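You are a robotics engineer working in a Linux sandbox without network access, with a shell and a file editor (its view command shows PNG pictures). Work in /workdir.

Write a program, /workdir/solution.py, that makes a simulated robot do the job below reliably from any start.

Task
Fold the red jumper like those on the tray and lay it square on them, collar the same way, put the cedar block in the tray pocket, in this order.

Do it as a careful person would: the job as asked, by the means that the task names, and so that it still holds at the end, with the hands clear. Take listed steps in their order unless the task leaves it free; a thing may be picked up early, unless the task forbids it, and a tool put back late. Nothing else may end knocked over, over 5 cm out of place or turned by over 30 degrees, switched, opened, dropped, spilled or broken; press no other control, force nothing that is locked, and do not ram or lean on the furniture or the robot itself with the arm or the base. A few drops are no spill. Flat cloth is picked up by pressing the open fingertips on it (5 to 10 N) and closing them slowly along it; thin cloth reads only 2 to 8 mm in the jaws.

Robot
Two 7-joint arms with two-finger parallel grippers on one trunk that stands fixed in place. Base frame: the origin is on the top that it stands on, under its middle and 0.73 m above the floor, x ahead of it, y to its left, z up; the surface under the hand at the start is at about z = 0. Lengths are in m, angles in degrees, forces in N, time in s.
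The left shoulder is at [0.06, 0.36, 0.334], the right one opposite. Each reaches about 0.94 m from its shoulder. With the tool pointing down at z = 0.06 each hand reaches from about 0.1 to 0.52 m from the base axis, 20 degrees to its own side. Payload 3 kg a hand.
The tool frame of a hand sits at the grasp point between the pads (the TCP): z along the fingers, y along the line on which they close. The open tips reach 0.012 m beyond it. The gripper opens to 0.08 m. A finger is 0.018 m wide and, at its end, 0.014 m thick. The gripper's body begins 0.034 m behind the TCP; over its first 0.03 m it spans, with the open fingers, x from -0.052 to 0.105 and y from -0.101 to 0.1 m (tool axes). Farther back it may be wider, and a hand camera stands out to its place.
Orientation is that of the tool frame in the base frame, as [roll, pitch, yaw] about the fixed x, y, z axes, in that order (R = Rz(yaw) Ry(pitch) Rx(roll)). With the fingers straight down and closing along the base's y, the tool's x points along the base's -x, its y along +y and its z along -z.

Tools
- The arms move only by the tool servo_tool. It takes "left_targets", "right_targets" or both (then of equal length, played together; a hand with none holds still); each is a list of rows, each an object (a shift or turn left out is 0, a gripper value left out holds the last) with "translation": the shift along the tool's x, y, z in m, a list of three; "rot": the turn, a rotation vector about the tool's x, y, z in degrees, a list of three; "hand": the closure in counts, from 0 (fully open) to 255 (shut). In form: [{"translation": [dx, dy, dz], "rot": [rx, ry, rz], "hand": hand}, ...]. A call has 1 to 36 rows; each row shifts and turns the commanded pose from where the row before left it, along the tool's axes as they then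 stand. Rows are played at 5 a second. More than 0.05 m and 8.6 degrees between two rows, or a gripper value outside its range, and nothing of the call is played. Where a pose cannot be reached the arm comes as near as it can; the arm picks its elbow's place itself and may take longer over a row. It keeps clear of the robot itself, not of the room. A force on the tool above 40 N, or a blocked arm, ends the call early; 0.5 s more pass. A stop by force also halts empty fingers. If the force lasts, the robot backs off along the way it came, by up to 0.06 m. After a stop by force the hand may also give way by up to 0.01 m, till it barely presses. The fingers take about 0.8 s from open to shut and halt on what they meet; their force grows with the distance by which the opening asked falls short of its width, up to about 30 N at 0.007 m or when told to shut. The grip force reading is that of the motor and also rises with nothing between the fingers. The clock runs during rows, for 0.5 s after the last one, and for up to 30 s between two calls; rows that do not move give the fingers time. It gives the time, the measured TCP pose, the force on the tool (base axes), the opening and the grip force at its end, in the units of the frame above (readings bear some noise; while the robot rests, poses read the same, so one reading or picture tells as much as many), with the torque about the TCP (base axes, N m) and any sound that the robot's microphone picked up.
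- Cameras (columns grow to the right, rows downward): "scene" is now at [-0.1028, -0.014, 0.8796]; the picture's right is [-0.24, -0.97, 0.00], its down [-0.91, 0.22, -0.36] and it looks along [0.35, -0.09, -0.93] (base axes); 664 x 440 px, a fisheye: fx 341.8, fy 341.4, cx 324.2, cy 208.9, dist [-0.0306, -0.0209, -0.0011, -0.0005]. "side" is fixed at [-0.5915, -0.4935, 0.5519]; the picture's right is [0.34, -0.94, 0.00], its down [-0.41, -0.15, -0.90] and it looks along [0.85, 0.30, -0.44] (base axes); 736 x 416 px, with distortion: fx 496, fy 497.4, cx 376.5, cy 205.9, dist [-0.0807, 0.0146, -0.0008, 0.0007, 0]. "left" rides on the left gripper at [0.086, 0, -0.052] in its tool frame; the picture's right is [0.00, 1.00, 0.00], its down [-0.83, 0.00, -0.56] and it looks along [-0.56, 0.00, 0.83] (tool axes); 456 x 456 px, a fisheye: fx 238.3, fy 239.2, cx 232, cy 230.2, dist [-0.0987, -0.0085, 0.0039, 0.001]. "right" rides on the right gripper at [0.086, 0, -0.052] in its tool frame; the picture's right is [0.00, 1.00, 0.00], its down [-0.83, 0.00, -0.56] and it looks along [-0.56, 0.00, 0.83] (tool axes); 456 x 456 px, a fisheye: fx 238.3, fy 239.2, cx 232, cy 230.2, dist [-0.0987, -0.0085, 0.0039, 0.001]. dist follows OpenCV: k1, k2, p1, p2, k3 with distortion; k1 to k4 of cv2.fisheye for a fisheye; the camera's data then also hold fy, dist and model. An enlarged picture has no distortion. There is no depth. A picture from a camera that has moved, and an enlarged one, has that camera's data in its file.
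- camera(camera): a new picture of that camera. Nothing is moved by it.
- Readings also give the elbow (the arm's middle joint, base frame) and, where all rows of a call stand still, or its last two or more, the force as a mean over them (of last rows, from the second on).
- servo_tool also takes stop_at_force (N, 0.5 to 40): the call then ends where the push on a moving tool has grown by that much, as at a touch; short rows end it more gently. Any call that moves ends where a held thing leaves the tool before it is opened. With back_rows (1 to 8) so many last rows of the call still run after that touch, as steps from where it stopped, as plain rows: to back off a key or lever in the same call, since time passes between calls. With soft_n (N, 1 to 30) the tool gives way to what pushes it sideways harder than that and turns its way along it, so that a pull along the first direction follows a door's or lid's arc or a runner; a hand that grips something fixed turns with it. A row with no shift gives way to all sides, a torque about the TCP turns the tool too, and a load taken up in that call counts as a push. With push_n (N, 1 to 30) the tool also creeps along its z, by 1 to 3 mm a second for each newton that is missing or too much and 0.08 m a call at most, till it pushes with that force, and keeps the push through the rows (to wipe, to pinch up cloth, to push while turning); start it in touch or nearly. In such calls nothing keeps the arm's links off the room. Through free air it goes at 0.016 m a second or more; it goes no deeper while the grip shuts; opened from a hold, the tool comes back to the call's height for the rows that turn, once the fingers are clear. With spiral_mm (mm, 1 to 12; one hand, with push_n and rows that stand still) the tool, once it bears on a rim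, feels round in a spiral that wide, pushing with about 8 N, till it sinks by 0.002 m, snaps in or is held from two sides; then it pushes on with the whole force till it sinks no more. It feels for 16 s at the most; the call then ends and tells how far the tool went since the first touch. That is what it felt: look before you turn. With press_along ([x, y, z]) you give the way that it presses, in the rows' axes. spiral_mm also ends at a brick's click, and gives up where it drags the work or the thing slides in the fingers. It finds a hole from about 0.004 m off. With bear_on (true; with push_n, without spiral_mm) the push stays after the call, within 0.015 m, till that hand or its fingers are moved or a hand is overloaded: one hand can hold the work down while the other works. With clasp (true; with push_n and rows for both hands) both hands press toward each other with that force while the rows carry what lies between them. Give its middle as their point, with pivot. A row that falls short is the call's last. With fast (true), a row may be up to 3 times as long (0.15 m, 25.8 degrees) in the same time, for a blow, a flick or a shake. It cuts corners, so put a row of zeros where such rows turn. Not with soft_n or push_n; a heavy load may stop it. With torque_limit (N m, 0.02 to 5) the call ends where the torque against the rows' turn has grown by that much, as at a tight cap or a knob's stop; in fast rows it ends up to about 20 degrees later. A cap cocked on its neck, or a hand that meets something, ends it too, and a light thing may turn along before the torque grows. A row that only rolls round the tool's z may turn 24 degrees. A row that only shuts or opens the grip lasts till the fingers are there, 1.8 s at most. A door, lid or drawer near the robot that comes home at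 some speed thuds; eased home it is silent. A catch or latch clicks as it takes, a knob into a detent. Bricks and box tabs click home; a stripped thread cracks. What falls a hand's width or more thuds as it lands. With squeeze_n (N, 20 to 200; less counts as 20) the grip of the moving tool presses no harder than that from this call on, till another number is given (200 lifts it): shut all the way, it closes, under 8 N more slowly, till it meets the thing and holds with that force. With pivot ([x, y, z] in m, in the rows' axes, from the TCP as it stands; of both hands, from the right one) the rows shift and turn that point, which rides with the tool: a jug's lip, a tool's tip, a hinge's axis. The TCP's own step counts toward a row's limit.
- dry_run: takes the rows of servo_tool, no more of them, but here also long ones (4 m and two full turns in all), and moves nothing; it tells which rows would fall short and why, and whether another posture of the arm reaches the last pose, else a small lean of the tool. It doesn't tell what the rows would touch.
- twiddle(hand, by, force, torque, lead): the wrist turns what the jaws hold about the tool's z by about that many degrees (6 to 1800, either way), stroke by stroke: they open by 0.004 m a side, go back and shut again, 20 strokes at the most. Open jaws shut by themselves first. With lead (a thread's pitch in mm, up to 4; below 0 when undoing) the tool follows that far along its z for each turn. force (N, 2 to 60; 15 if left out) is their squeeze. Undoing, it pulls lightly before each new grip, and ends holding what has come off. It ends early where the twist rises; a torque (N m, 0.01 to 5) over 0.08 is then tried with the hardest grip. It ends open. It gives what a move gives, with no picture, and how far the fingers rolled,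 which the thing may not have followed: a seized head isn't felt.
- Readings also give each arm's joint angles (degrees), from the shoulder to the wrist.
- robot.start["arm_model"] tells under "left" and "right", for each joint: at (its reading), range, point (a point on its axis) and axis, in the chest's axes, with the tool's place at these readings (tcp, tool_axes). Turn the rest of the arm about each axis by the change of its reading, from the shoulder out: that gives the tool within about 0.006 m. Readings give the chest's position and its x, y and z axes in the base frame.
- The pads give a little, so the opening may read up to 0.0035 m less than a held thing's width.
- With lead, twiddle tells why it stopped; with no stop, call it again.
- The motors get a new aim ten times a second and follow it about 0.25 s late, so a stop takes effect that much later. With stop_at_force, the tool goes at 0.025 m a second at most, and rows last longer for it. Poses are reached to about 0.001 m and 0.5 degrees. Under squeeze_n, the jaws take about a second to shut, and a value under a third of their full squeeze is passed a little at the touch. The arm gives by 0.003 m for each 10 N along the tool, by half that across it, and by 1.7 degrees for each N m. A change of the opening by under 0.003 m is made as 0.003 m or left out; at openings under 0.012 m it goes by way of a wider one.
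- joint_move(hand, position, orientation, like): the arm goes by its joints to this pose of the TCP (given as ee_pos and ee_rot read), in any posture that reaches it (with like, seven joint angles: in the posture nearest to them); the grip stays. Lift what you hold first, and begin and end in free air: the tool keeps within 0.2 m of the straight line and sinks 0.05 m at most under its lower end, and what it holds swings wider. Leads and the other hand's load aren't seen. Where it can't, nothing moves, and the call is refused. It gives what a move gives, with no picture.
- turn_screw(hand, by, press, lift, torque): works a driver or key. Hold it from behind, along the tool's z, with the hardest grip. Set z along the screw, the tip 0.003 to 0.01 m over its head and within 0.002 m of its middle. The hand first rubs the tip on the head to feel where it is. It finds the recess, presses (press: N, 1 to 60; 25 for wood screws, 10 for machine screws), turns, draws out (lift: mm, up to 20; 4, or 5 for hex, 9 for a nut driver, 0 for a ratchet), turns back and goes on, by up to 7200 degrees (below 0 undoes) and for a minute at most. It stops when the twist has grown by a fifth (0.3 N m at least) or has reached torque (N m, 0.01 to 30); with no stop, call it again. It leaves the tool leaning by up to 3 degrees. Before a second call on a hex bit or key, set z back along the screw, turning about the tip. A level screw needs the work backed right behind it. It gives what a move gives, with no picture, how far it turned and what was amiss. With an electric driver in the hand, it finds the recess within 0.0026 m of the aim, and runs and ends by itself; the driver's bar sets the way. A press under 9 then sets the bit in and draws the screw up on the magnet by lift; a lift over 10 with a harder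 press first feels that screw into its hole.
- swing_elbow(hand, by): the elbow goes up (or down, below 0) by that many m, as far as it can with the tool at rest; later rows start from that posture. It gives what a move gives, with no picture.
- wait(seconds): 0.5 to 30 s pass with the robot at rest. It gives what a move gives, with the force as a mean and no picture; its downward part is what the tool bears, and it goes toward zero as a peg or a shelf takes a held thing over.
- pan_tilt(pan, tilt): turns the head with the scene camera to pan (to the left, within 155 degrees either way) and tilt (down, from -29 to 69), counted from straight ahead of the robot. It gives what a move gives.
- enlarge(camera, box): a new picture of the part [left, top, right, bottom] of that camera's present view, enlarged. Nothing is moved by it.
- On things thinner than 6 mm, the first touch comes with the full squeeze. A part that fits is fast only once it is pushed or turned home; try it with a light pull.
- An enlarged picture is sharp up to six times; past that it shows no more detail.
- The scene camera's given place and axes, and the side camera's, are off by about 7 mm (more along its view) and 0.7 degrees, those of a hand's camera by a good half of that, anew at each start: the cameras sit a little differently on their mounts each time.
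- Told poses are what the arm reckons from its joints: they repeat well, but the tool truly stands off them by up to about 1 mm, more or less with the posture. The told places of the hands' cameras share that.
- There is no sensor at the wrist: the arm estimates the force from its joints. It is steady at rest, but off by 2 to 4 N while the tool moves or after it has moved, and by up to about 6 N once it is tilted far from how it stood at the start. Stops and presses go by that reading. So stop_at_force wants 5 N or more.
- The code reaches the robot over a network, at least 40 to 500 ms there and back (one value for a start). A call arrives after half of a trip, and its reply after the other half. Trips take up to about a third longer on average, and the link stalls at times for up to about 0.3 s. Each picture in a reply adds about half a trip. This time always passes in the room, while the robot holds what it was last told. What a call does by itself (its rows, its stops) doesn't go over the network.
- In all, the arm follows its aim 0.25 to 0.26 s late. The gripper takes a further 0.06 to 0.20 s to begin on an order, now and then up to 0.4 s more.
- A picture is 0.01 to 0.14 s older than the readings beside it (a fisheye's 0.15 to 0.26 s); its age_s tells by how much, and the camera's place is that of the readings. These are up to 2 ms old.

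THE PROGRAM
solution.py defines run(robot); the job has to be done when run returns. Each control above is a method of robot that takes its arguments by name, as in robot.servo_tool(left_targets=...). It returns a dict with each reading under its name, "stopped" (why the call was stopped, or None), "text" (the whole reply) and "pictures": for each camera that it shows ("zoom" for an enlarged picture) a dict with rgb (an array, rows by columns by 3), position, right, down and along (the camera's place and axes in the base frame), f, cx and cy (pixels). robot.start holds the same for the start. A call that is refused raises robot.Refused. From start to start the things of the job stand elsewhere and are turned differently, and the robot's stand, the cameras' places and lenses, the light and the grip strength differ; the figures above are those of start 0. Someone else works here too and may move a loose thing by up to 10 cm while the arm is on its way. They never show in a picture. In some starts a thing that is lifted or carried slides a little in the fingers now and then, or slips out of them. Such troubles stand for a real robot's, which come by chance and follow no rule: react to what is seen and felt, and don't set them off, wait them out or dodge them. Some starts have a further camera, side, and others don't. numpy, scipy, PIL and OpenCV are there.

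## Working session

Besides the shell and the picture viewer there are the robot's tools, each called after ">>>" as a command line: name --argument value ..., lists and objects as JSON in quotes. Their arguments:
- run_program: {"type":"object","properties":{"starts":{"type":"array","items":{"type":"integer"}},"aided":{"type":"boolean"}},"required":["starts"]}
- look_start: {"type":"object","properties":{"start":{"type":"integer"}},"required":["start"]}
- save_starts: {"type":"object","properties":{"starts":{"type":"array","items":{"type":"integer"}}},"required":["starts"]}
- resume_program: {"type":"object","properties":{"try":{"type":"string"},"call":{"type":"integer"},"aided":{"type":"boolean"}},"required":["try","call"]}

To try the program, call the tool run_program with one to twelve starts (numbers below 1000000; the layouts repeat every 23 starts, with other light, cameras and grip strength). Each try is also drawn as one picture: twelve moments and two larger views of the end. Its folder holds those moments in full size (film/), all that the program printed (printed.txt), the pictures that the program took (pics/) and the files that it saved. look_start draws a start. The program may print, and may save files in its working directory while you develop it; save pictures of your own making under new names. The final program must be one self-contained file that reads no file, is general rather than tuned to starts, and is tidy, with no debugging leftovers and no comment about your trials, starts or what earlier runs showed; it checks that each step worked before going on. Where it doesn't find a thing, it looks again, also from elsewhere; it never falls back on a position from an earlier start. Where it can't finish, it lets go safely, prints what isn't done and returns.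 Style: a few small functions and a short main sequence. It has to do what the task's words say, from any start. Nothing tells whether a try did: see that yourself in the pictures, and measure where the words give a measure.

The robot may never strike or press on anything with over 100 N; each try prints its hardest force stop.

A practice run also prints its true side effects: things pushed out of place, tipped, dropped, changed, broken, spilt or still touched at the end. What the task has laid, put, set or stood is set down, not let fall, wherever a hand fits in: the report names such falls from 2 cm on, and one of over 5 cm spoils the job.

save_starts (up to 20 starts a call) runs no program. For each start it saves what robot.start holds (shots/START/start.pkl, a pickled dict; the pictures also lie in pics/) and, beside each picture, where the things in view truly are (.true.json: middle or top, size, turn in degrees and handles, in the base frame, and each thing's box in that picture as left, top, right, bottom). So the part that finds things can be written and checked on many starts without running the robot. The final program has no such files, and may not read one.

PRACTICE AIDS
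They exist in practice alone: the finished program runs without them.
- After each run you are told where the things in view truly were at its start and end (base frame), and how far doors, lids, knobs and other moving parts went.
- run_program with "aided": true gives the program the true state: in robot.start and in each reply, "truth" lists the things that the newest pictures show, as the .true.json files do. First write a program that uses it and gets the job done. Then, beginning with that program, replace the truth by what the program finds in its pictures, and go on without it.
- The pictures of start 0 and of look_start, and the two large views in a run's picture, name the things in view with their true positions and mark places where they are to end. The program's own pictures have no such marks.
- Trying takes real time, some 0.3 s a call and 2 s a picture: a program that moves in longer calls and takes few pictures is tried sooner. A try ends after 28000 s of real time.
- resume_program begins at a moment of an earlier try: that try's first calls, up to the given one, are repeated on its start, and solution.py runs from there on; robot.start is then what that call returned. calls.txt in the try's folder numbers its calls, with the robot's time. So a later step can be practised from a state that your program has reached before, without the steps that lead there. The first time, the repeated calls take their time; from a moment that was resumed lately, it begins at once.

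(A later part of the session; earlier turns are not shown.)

```bash
cd /workdir; cat fin/a_arms.py
```

```text
"""Fold the red jumper, lay it on the pile in the tray, then put the cedar block in the tray's pocket.

The jumper is hung up by one cuff, stretched between both and laid down doubled, front outward. Its hem is brought
level with the collar, the sleeves are folded over it, and the bundle is turned over onto the pile by its collar end.
All places are in the base frame, mirrored so that the jumper and the "near" arm are at positive y.
"""
import time, pickle, os, traceback  #dbg
from contextlib import suppress

import cv2
import numpy as np
from scipy import ndimage
from scipy.spatial.transform import Rotation as Rot
np.set_printoptions(suppress=True)  #dbg
START = int(os.getcwd().split('start')[-1].split('_')[0]) if 'start' in os.getcwd() else 0  #dbg
K = START // 23  #dbg
def log(*a):  #dbg
    with open('log.txt', 'a') as f: print(*[np.round(x, 3) if isinstance(x, (float, np.ndarray, np.floating)) else x for x in a], file=f)  #dbg

NEAR, FAR = HANDS = ("near", "far")
SIDE = {NEAR: 1, FAR: -1}
HOME = {NEAR: np.array([0.36, 0.64, 0.24, 0, 0, 0]), FAR: np.array([0.4, -0.28, 0.24, 70, 0, 0])}
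AWAY = {NEAR: HOME[NEAR], FAR: np.array([0.28, -0.66, 0.3, 0, 0, 0])}
UP = np.array([0, 0, 1.0, 0, 0, 0])
TOOL_DOWN = np.diag([-1.0, 1.0, -1.0])
CAMERA_AT = np.array([0.086, 0.0, -0.052])
PALM = np.array([[x, y, -0.034] for x in (-0.035, 0.035) for y in (-0.105, -0.05, 0.05, 0.105)] + [[-0.052, 0, -0.034], [0.11, 0, -0.036]])
WRIST_BACK, WRIST_ASIDE, UPPER_ARM, FOREARM = 0.207, 0.088, 0.3266, 0.3928
EASY_REACH, FULL_REACH, ELBOW_BACK = (0.25, 0.69), (0.21, 0.71), 1.88
BASE_CLEAR, WALL_CLEAR = 0.195, 0.075

BLOCK, BLOCK_GRIP = np.array([0.07, 0.032]), 0.02
TRAY_WIDTH, TRAY_LENGTH, POCKET_IN, POCKET_FLOOR, POCKET_RIM = 0.23, 0.32, 0.039, 0.006, 0.03
PILE_TOP, PILE_WIDEST = 0.057, 0.042
HANG_HEIGHT = 0.78

CELL = 0.002
GRID = np.mgrid[-0.2:0.8:CELL, -1:1:CELL].transpose(1, 2, 0)


class Trouble(Exception):
    """A step didn't come out as it should."""


def expect(condition, otherwise):
    if not condition:
        raise Trouble(otherwise)


def other(hand):
    return FAR if hand == NEAR else NEAR


def unit(v):
    return np.asarray(v, float) / (np.linalg.norm(v, axis=-1, keepdims=True) + 1e-12)


def heading(v):
    return np.degrees(np.arctan2(v[1], v[0]))


def toward(angle):
    return np.array([np.cos(np.radians(angle)), np.sin(np.radians(angle))])


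def wrap(angle):
    return (angle + 180) % 360 - 180


def counts(width):
    return int(round(255 * (1 - width / 0.08)))


def pose(xy, z, yaw, lean=(0, 0)):
    """x, y, z, the yaw that the hand's camera faces, and the lean of the fingertips in x and y."""
    return np.array([xy[0], xy[1], z, yaw, lean[0], lean[1]], float)


def rotation(p):
    lean = Rot.from_rotvec([p[5], -p[4], 0], degrees=True)
    return (lean * Rot.from_euler("z", p[3], degrees=True)).as_matrix() @ TOOL_DOWN


def palm(p, leans):
    """The corners of the gripper's body at this pose, for each of the leans."""
    tilts = Rot.from_rotvec(leans @ [[0, -1, 0], [1, 0, 0]], degrees=True).as_matrix()
    return p[:3] + (tilts @ rotation(pose(p, 0, p[3])) @ PALM.T).transpose(0, 2, 1)


def view(xy, height, yaw, lean=20):
    """The pose that puts a hand's camera over this place, with the fingers out of its way."""
    p = pose(xy, height, yaw, -lean * toward(yaw))
    p[:3] -= rotation(p) @ CAMERA_AT
    return p


class Arms:
    """The robot's two arms and their cameras."""

    def __init__(self, robot):
        self.robot, self.now = robot, robot.start
        self.wall, self.ground, self.reach = 0.6, lambda xy: 0.0, EASY_REACH
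        self.shut, self.free = dict.fromkeys(HANDS, False), dict(HOME)
        self.n = 0  #dbg
        self.face(1)

    def face(self, side):
        """Call the left arm (1) or the right arm (-1) the near one."""
        self.mirror = np.array([1.0, side, 1.0])
        self.name = dict(zip(HANDS[::side], ("left", "right")))
        feet = {h: self.robot.start["arm_model"][self.name[h]]["point"][0] for h in HANDS}
        self.shoulder = {h: (np.array([*feet[h][:2], 0]) + self.now["chest position"]) * self.mirror for h in HANDS}
        self.aim = dict(HOME)
        self.aim = {h: self.measured(h) for h in HANDS}

    def call(self, name, **arguments):
        t = time.time()  #dbg
        self.n += 1  #dbg
        try:
            reply = getattr(self.robot, name)(**arguments)
        except self.robot.Refused as refusal:
            log(f"[{self.n}] {name} REFUSED {refusal}")  #dbg
            raise Trouble(str(refusal))
        if "left_ee_pos" in reply:
            self.now = reply
        extra = [l for l in reply['text'].split('\n') if l.split(':')[0] not in self.robot.start and not any(k in l for k in ('joints allow', 'mean force', 'so far', 'stopped in'))] if name not in ('camera', 'enlarge') else ''  #dbg
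        if name not in ('camera', 'enlarge'): log(f"[{self.n}] {name} real {time.time()-t:.0f} sim {reply.get('time')} {str(reply.get('stopped') or '')[:110]} {str(extra or '')[:260]}")  #dbg
        return reply

    def show(self, h):  #dbg
        r, n = self.now, self.name[h]  #dbg
        log('   ', h, self.at(h), self.aim[h][3:].round(), 'F', r[n+'_force'], 'w', str(r[n+'_gripper_width']), 'q', np.round(r[n+'_joint angles']).astype(int).tolist(), 'elb', np.round(self.mirror * r[n+'_elbow'], 2), 'ELBOWBACK' * (r[n+'_elbow'][0] < -0.07))  #dbg
#dbg
    def truth(self, name='red jumper'):  #dbg
        for x in self.now.get('truth') or []:  #dbg
            if x['name'] == name: return {k: np.array(v) * self.mirror if k in ('centre', 'top', 'own_corners', 'neck', 'corners') else v * self.mirror[1] if k == 'yaw' else v for k, v in x.items()}  #dbg
#dbg
    def tr(self):  #dbg
        t = self.truth()  #dbg
        if t: log('    T', *[np.round(t[k], 3).tolist() for k in ('own_corners', 'neck', 'lies_open', 'top_z')])  #dbg
#dbg
    def shot(self, tag, point=None, half=0.25, camera='scene'):  #dbg
        camera = self.name.get(camera, camera)  #dbg
        if camera not in self.robot.start['pictures']: return  #dbg
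        if point is None:  #dbg
            pic = self.call('camera', camera=camera)['pictures'][camera]  #dbg
        else:  #dbg
            pic = self.seen[camera]; u, v = project(pic, point); h = pic['f'] * half / np.linalg.norm(np.array(point) - pic['position']); H, W = pic['rgb'].shape[:2]  #dbg
            pic = self.call('enlarge', camera=camera, box=[int(x) for x in (max(u - h, 0), max(v - h, 0), min(u + h, W), min(v + h, H))])['pictures']['zoom']  #dbg
        pic = self.keep(pic, tag)  #dbg
        if point is None: self.seen[camera] = pic  #dbg
#dbg
    seen = {}  #dbg
    def keep(self, pic, tag):  #dbg
        pic = {**pic, **{k: np.array(pic[k]) * self.mirror for k in ("position", "right", "down", "along")}}  #dbg
        pic['truth'] = self.truth(); pic['all'] = {x['name']: self.truth(x['name']) for x in self.now.get('truth') or []}  #dbg
        pickle.dump(pic, open(f'{self.n:03d}_{tag}.pkl', 'wb'))  #dbg
        return pic  #dbg
#dbg
    tag = 'pic'  #dbg
    def snap(self, hand):
        pic = self.call("camera", camera=self.name[hand])["pictures"][self.name[hand]]
        self.seen[self.name[hand]] = self.keep(pic, self.tag); self.tr()  #dbg
        return {**pic, **{k: np.array(pic[k]) * self.mirror for k in ("position", "right", "down", "along")}}

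    def at(self, hand):
        return self.mirror * self.now[self.name[hand] + "_ee_pos"]

    def mirrored(self, axes):
        return axes * np.outer(self.mirror, self.mirror)

    def axes(self, hand):
        return self.mirrored(Rot.from_euler("xyz", self.now[self.name[hand] + "_ee_rot"], degrees=True).as_matrix())

    def width(self, hand):
        return self.now[self.name[hand] + "_gripper_width"]

    def has_cloth(self, hand):
        return 0.001 < self.width(hand) < 0.02

    def measured(self, hand):
        axes = self.axes(hand)
        lean = np.degrees(np.arccos(np.clip(-axes[2, 2], -1, 1))) * unit(axes[:2, 2])
        upright = rotation(pose((0, 0), 0, 0, lean)).T @ axes
        yaw = self.aim[hand][3] + wrap(-heading(upright[:, 0]) - self.aim[hand][3])
        return pose(self.at(hand), self.at(hand)[2], yaw, lean)

    def outward(self, hand, xy):
        return unit(np.asarray(xy)[:2] - self.shoulder[hand][:2])

    def inside(self, xy):
        """That place, or the nearest one that is clear of the arms' bases and the wall."""
        return np.array([np.clip(xy[0], BASE_CLEAR, self.wall - WALL_CLEAR), xy[1]])

    def strain(self, hand, p, leans):
        """For each lean, by how much the arm is folded, stretched, tipped back or out toward the wall too far."""
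        size = np.radians(np.linalg.norm(leans, axis=1, keepdims=True))
        tips = np.hstack([np.sin(size) * unit(leans), -np.cos(size)])
        back = np.r_[-self.outward(hand, p), 0]
        wrist = p[:3] - WRIST_BACK * tips + WRIST_ASIDE * unit(back - (tips @ back)[:, None] * tips)
        reach = np.linalg.norm(wrist - self.shoulder[hand], axis=1)
        rise = np.arcsin((wrist[:, 2] - self.shoulder[hand][2]) / reach)
        rise += np.arccos(np.clip((UPPER_ARM ** 2 + reach ** 2 - FOREARM ** 2) / (2 * UPPER_ARM * reach), -1, 1))
        front = np.maximum(palm(p, leans)[..., 0].max(1), p[0] - 0.26 * tips[:, 0] + 0.06)
        return np.max([self.reach[0] - reach, reach - self.reach[1], 0.2 * (rise - ELBOW_BACK), front - self.wall, 0 * reach], axis=0)

    def eased(self, hand, p):
        """The pose, leant toward or away from the shoulder just enough to be in easy reach."""
        more = np.arange(-60, 65, 0.5)
        leans = p[4:] + more[:, None] * self.outward(hand, p)
        return np.r_[p[:4], leans[np.argmin(np.abs(more) + 1e4 * self.strain(hand, p, leans))]]

    def clear(self, hand, p, leans, margin):
        """For each lean, whether the pose is in easy reach with the gripper's body this far above tray and pile."""
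        corners = palm(p, leans)
        return (self.strain(hand, p, leans) < 0.002) & (corners[..., 2] > self.ground(corners[..., :2]) + margin).all(1)

    def stance(self, hand, xy, z, yaw, flips=(0, 180, -180)):
        """A pose in reach and clear of the tray, with level fingertips that close as nearly across this yaw as can be."""
        for turn in sorted(range(-90, 91, 5), key=abs):
            for flip in flips:
                p = pose(xy, z, yaw + turn + flip)
                if -200 < SIDE[hand] * (p[3] - heading(self.outward(hand, xy))) < 110:
                    leans = np.array(sorted(range(-35, 16), key=abs))[:, None] * toward(p[3])
                    good = self.clear(hand, p, leans, 0.012)
                    if good.any():
                        return np.r_[p[:4], leans[np.argmax(good)]]
        raise Trouble(f"the {self.name[hand]} hand can't reach {np.round(xy * self.mirror[:2], 2)}")

    def go(self, hand, p):
        """Take an empty hand through free air to a pose, elbow up; near the wall it keeps to straight lines."""
        def inboard(q):
            return self.eased(hand, pose((self.wall - 0.2, q[1]), max(q[2], 0.2), q[3]) if q[0] > self.wall - 0.17 else q)
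        if np.allclose(self.aim[hand][:4], p[:4], atol=0.01):
            return
        if self.aim[hand][0] > self.wall - 0.17:
            self.move({hand: [inboard(self.aim[hand])]})
        via = inboard(p)
        ends = [self.aim[hand][:2] - self.shoulder[hand][:2], via[:2] - self.shoulder[hand][:2]]
        arc = np.linspace(*np.linalg.norm(ends, axis=1)) * toward(np.linspace(*map(heading, ends)))[0]
        if self.shoulder[hand][0] + arc.max() > self.wall - 0.16:
            self.move({hand: [via]})
        swing, reach = heading(self.outward(hand, via)), np.linalg.norm(via[:2] - self.shoulder[hand][:2])
        like = [-SIDE[hand] * swing, 90 * (reach - 0.2 - via[2]), 0, 120, 0, 55, SIDE[hand] * (via[3] - swing)]
        turn = Rot.from_matrix(self.mirrored(rotation(via))).as_euler("xyz", degrees=True)
        try:
            self.call("joint_move", hand=self.name[hand], position=(via[:3] * self.mirror).tolist(),
                      orientation=turn.tolist(), like=[float(v) for v in like])
        except Trouble:
            return self.move({hand: [p]})
        self.aim[hand] = via
        self.show(hand)  #dbg
        self.check([hand])
        if p[0] > via[0]:
            self.move({hand: [p]})

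    def check(self, hands):
        short = max(np.linalg.norm(self.at(h) - self.aim[h][:3]) for h in hands)
        if self.now["stopped"] or short > 0.01:
            self.aim.update({h: self.measured(h) for h in hands})
            log('SHORT', short)  #dbg
            expect(short < 0.04, self.now["stopped"] or "a hand fell short")

    def path(self, ways, speed):
        """Way points of each hand, turned into poses a fifth of a second apart."""
        start, steps = {h: self.measured(h) for h in ways}, {h: [] for h in ways}
        for ends in zip(*[zip([start[h]] + w[:-1], w) for h, w in ways.items()]):
            legs = np.array([[self.eased(h, p) for p in np.linspace(a, b, 25)] for h, (a, b) in zip(ways, ends)])
            legs[:, 0] = [([start[h]] + steps[h])[-1] for h in ways]
            gaps = np.diff(legs, axis=1)
            cost = np.maximum(np.linalg.norm(gaps[..., :3], axis=2) * 5 / speed, np.linalg.norm(gaps[..., 3:], axis=2) / 7.5)
            clock = np.r_[0, np.cumsum(cost.max(0) + 1e-6)]
            ticks = np.linspace(0, clock[-1], int(np.ceil(clock[-1])) + 1)[1:]
            for h, leg in zip(ways, legs):
                steps[h] += list(np.array([np.interp(ticks, clock, c) for c in leg.T]).T)
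        return {h: [*s[:-1], 0.4 * ([start[h]] + s)[-2] + 0.6 * s[-1], s[-1]] for h, s in steps.items()}

    def rows(self, hand, poses):
        here, axes, rows = self.at(hand), self.axes(hand), []
        for p in poses:
            then = rotation(p)
            rows.append({"translation": (axes.T @ (p[:3] - here) * self.mirror).tolist(),
                         "rot": Rot.from_matrix(self.mirrored(axes.T @ then)).as_rotvec(degrees=True).tolist()})
            here, axes = p[:3], then
        return rows

    def reaches(self, hand, way):
        steps = self.path({hand: way}, 0.23)[hand]
        rows = self.rows(hand, steps[::-(len(steps) // 36 + 1)][::-1])
        return "every row is in reach" in self.call("dry_run", **{self.name[hand] + "_targets": rows})["text"]

    def play(self, rows, **options):
        """Play the rows, and tell whether they ran to their end."""
        self.shut.update({h: row["hand"] == 255 for h in rows for row in rows[h] if "hand" in row})
        for first in range(0, max(map(len, rows.values())), 36):
            self.call("servo_tool", **{self.name[h] + "_targets": r[first:first + 36] for h, r in rows.items()}, **options)
            if self.now["stopped"]:
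                break
        for h in rows: self.show(h)  #dbg
        return not self.now["stopped"]

    def move(self, ways, speed=0.23, opening=None, rest=0):
        """Take the hands through their way points together."""
        steps = self.path(ways, speed)
        rows = {h: self.rows(h, s + s[-1:] * rest) for h, s in steps.items()}
        for h in ways:
            self.aim[h] = steps[h][-1]
            if opening is not None:
                rows[h][0]["hand"] = counts(opening)
        self.play(rows)
        self.check(ways)
        for h in ways:
            self.mind_elbow(h)

    def together(self, *pairs, **options):
        self.move({h: [pair[h] for pair in pairs] for h in HANDS}, **options)

    def feel(self, ends, speed=0.025):
        """Move slowly till the hands meet resistance, and tell whether they came all the way."""
        free = self.play({h: self.rows(h, s) for h, s in self.path({h: [p] for h, p in ends.items()}, speed).items()}, stop_at_force=7)
        self.aim.update({h: self.measured(h) for h in ends})
        return free

    def mind_elbow(self, hand):
        """Bring the elbow back up if it has drifted sideways."""
        ahead = self.outward(hand, self.at(hand) - WRIST_BACK * self.axes(hand)[:, 2])
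        elbow = self.mirror * self.now[self.name[hand] + "_elbow"] - self.shoulder[hand]
        if abs(ahead[0] * elbow[1] - ahead[1] * elbow[0]) > 0.11 and self.reach == EASY_REACH:
            with suppress(Trouble):
                self.call("swing_elbow", hand=self.name[hand], by=0.25)
            self.show(hand)  #dbg

    def fingers(self, hands, width):
        self.play({h: [{"hand": counts(width)}] for h in hands})

    def let_go(self, hands, width=0.03, rise=0.09):
        self.fingers(hands, width)
        self.move({h: [self.aim[h] + rise * UP] for h in hands})

    def put_down(self):
        """Set whatever the hands hold down on a free place, and draw them back."""
        for hand in (FAR, NEAR):
            with suppress(Trouble):
                if self.shut[hand] and self.width(hand) > (0.001 if hand == NEAR else 0.02):
                    here = self.aim[hand]
                    low = pose(self.free[hand], BLOCK_GRIP, here[3], here[4:])
                    self.move({hand: [here + max(0.2 - here[2], 0) * UP, low + 0.18 * UP, low + 0.04 * UP]})
                    self.feel({hand: low})
            with suppress(Trouble):
                self.fingers([hand], min(self.width(hand) + 0.03, 0.08))
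                if self.aim[hand][2] < 0.18:
                    here = self.aim[hand]
                    self.move({hand: [here + 0.05 * UP, pose(self.inside(here + 0.1 * (here[0] < 0.15)), 0.22, here[3])]})
```

```bash
cd /workdir; cat fin/b_see.py
```

```text
class Frame:
    """Axes on the table: v runs along, u runs across toward the near arm's side."""

    def __init__(self, origin, along):
        self.origin, self.along = np.array(origin), unit(along)
        self.side = self.along[::-1] * (-1, 1) * np.sign(self.along[0])
        self.turn = heading(self.side) - 90

    def at(self, u, v):
        return self.origin + u * self.side + v * self.along

    def of(self, points):
        return (points - self.origin) @ np.array([self.side, self.along]).T


def project(pic, points):
    """Where points show in a fisheye picture."""
    x, y, z = [(np.asarray(points) - pic["position"]) @ pic[axis] for axis in ("right", "down", "along")]
    r = np.hypot(x, y) + 1e-12
    angle = np.arctan2(r, z)
    spread = np.where(angle < 1.3, angle * np.polyval(np.r_[pic["dist"][3::-1], 1], angle ** 2), 100) / r if pic.get('model') == 'fisheye' else np.where(angle < 1.3, np.tan(angle), 100) / r  #dbg
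    if False:  #dbg
      \spread = np.where(angle < 1.3, angle * np.polyval(np.r_[pic["dist"][3::-1], 1], angle ** 2), 100) / r
    return np.stack([pic["cx"] + pic["f"] * x * spread, pic["cy"] + pic.get("fy", pic["f"]) * y * spread], -1)


def largest(mask):
    n, labels, stats, _ = cv2.connectedComponentsWithStats(ndimage.binary_opening(mask, np.ones((3, 3))).astype(np.uint8))
    return labels == 1 + np.argmax(stats[1:, 4]) if n > 1 else labels > 0


def span(values):
    expect(len(values) > 10, "too little of it is seen")
    return np.percentile(values, [0.5, 99.5])


class Sight:
    """A picture as it would look from straight above the height z, sorted by colour against the table's wood."""

    def __init__(self, pic, z=0.003):
        pixels = project(pic, np.dstack([GRID, np.full(GRID.shape[:2], z)])).astype(np.float32)
        rgb = cv2.remap(pic["rgb"], pixels[..., 0], pixels[..., 1], cv2.INTER_LINEAR)
        self.rgb = rgb  #dbg
        seen = rgb.max(-1) > 12
        r, g, b = np.log(cv2.GaussianBlur(rgb.astype(np.float32), (0, 0), 0.8) + 4).transpose(2, 0, 1)
        self.distance = np.linalg.norm(GRID - pic["position"][:2], axis=-1)
        sample = seen & (g - b > 0.25) & (r - g > 0.05) & (r - g < g - b) & (self.distance < 0.4)
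        expect(sample.any(), "the table isn't in view")
        red, yellow, light = [c - np.median(c[sample]) for c in (r - g, g - b, g)]
        self.light, warm = light, red - 0.3 * yellow + 0.13 * np.minimum(light, 0)
        self.warm, self.yellow = warm, yellow  #dbg
        self.cedar = seen & (warm > 0.045) & (warm < 0.185) & (yellow > -0.22)
        self.wood = seen & (np.abs(red) < 0.2) & (yellow > -0.15) & (light > -0.45)
        self.grey = seen & (red < 0) & (yellow < -0.17)
        self.red = seen & (red - yellow > 0.42) & (red > 0.25) & (yellow < -0.08)
        self.brown = seen & (red > 0.17) & (light < -0.25) & ~self.red


class Cloth:
    """The red jumper's outline at the height z."""

    def __init__(self, pic, z=0.003):
        sight = Sight(pic, z)
        self.pic, self.light = pic, sight.light
        self.mask = ndimage.binary_fill_holes(largest(ndimage.binary_closing(sight.red, np.ones((3, 3)))))
        self.points = GRID[self.mask]
        expect(len(self.points) * CELL ** 2 > 0.003, "the red jumper isn't in view")

    def tip(self):
        """A place on the narrow end that sticks out most from the heap, and the heading from it into the cloth."""
        depth = cv2.distanceTransform(self.mask.astype(np.uint8), cv2.DIST_L2, 5)
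        full = cv2.GaussianBlur(self.mask.astype(np.float32), (0, 0), 0.015 / CELL)[self.mask]
        tip = self.points[np.argmax(np.linalg.norm(self.points - GRID[depth > 0.9 * depth.max()].mean(0), axis=1) - 0.1 * full)]
        inward = unit(self.points[np.linalg.norm(self.points - tip, axis=1) < 0.04].mean(0) - tip)
        return tip + 0.008 * inward, heading(inward)

    def cuff(self, way):
        """The middle of the end that reaches farthest that way, and the heading from it along the sleeve."""
        reach = self.points @ way
        gap = np.linalg.norm(self.points - self.points[reach > reach.max() - 0.002].mean(0), axis=1)
        expect(gap.max() > 0.11, "no sleeve is in view")
        inward = unit(self.points[(gap > 0.06) & (gap < 0.11)].mean(0) - self.points[gap < 0.06].mean(0))
        depth = self.points[gap < 0.08] @ inward
        return self.points[gap < 0.08][depth < depth.min() + 0.03].mean(0), heading(inward)

    def body(self, f):
        """The frame on the middle of the fold, the doubled body's length at either side and its width at the far end."""
        for _ in range(2):
            u, v = f.of(self.points).T
            folds, tops = np.array([span(v[np.abs(u - at) < 0.015]) for at in (-0.06, 0.06)]).T
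            sides = span(u[(v > tops.mean() - 0.035) & (np.abs(u) < 0.19)])
            f = Frame(f.at(sides.mean(), folds.mean()), f.along - f.side * (folds[1] - folds[0]) / 0.12)
        return f, tops - folds, np.ptp(sides)

    def creases(self, f, half, length):
        """How dark the darkest lines are in this part of the cloth."""
        u, v = np.moveaxis(f.of(GRID), -1, 0)
        lines = cv2.GaussianBlur(self.light, (0, 0), 3) - cv2.GaussianBlur(self.light, (0, 0), 0.7)
        return np.percentile(lines[(np.abs(u) < half) & (v > 0.02) & (v < length)], 98)


def oblongs(mask):
    """The middle, the two sides (the longer first) and the heading of each patch that is a rectangle."""
    labels, _ = ndimage.label(ndimage.binary_opening(mask, np.ones((5, 5))))
    for label, part in enumerate(ndimage.find_objects(labels), 1):
        points = GRID[part][ndimage.binary_fill_holes(labels[part] == label)]
        middle, size, angle = cv2.minAreaRect(points.astype(np.float32))
        if len(points) * CELL ** 2 > 0.75 * np.prod(np.add(size, CELL)):
            yield middle, np.sort(size)[::-1], angle + 90 * (size[0] < size[1])


def find_block(pic, table):
    """The pose at which the cedar block is gripped, with its heading as the yaw: on the table, tray or pile."""
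    for floor, level, darkest in ((0, 0.011, -1.0), (POCKET_FLOOR, 0.02, -0.5), (table.top, 0.02, -0.5)):
        sight = Sight(pic, floor + level)
        fits = [(np.abs(size - BLOCK - 0.005).max(), *middle, angle)
                for middle, size, angle in oblongs(sight.cedar & (sight.light > darkest) & (sight.distance < 0.42) & (GRID[..., 0] < table.edge))
                if (np.abs(size - BLOCK - 0.009) < 0.016).all() and table.on_pile(middle) == (floor == table.top)]
        log('block', floor, np.array(sorted(fits)[:2]))  #dbg
        if fits:
            return pose(min(fits)[1:3], floor + BLOCK_GRIP, min(fits)[3])
    raise Trouble("the cedar block isn't in view")


def find_tray(pic):
    """The frame in the middle of the tray's pocket, whose v runs toward the pile."""
    points = GRID[largest(Sight(pic, POCKET_RIM).brown)]
    expect(len(points) * CELL ** 2 > 0.012, "the tray isn't in view")
    middle, size, angle = cv2.minAreaRect(points.astype(np.float32))
    along = toward(angle + 90 * (abs(size[0] - TRAY_WIDTH) < abs(size[1] - TRAY_WIDTH)))
    f = Frame(middle, along * np.sign((middle - points.mean(0)) @ along))
    u, v = f.of(points).T
    sides = span(u[v < span(v)[0] + 0.06])
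    expect(abs(np.ptp(sides) - TRAY_WIDTH) < 0.025, "the tray's pocket isn't in full view")
    return Frame(f.at(sides.mean(), span(v)[0] + POCKET_IN), f.along)


class Table:
    """The table's far edge, the tray and the pile on it."""

    def __init__(self, pic):
        self.tray, sight = find_tray(pic), Sight(pic, PILE_WIDEST)
        self.edge = span(GRID[largest(Sight(pic).wood).sum(1) > 0.1 / CELL, 0, 0])[1]
        top = largest(sight.grey & (np.abs(self.tray.of(GRID) - (0, 0.17)) < (0.11, 0.125)).all(-1))
        uv = self.tray.of(GRID[top])
        spans = np.array([span(c) for c in uv.T])
        self.spot, self.size = spans.mean(1), np.ptp(spans, axis=1) + 0.008
        expect(self.size.min() > 0.14, "the pile isn't in view")
        self.neckline = min((-1, 1), key=lambda end: sight.light[top][(np.abs(uv - self.spot - (0, 0.045 * end)) < 0.03).all(1)].mean())
        side = np.array([self.tray.at(TRAY_WIDTH / 2, v - POCKET_IN) for v in np.linspace(0, TRAY_LENGTH, 9)])
        self.rim = side[side[:, 0] >= min(0.22, side[:, 0].max()), 1].max()
        self.ahead, self.top = np.sign(self.pile().along[0]), PILE_TOP
        x = min(self.edge - 0.055, 0.38)
        side = np.array([self.tray.at(-TRAY_WIDTH / 2, v - POCKET_IN) for v in np.linspace(0, TRAY_LENGTH, 9)])
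        self.park = np.array([x, max(side[np.argmin(np.abs(side[:, 0] - x)), 1] - 0.12, -0.35)])

    def pile(self):
        """The frame in the middle of the pile, whose v runs toward the collar."""
        return Frame(self.tray.at(*self.spot), self.tray.along * self.neckline)

    def on_pile(self, xy, margin=0.0):
        return (np.abs(self.pile().of(xy)) < self.size / 2 + margin).all(-1)

    def in_pocket(self, xy):
        return (np.abs(self.tray.of(xy)) < (0.085, 0.022)).all()

    def ground(self, xy):
        on_tray = (np.abs(self.tray.of(xy) - (0, TRAY_LENGTH / 2 - POCKET_IN)) < np.array([TRAY_WIDTH, TRAY_LENGTH]) / 2 + 0.01).all(-1)
        return np.where(self.on_pile(xy, 0.01), self.top, POCKET_RIM * on_tray)


def search(b, hand, xy, find, height=0.42, yaw=None):
    """Look down at a place, and from round about it if need be, till find() makes sense of a picture."""
    b.go(other(hand), HOME[other(hand)])
    for left, shift in zip((3, 2, 1, 0), ((0, 0), (0.08, 0.05), (0, -0.2), (0, 0.2))):
        b.go(hand, view(np.add(xy, shift), height, 90 * (hand == FAR) if yaw is None else yaw))
        try:
            return find(b.snap(hand))
        except Trouble:
            log('NOT FOUND', traceback.format_exc()[-200:])  #dbg
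            if not left:
                raise
```

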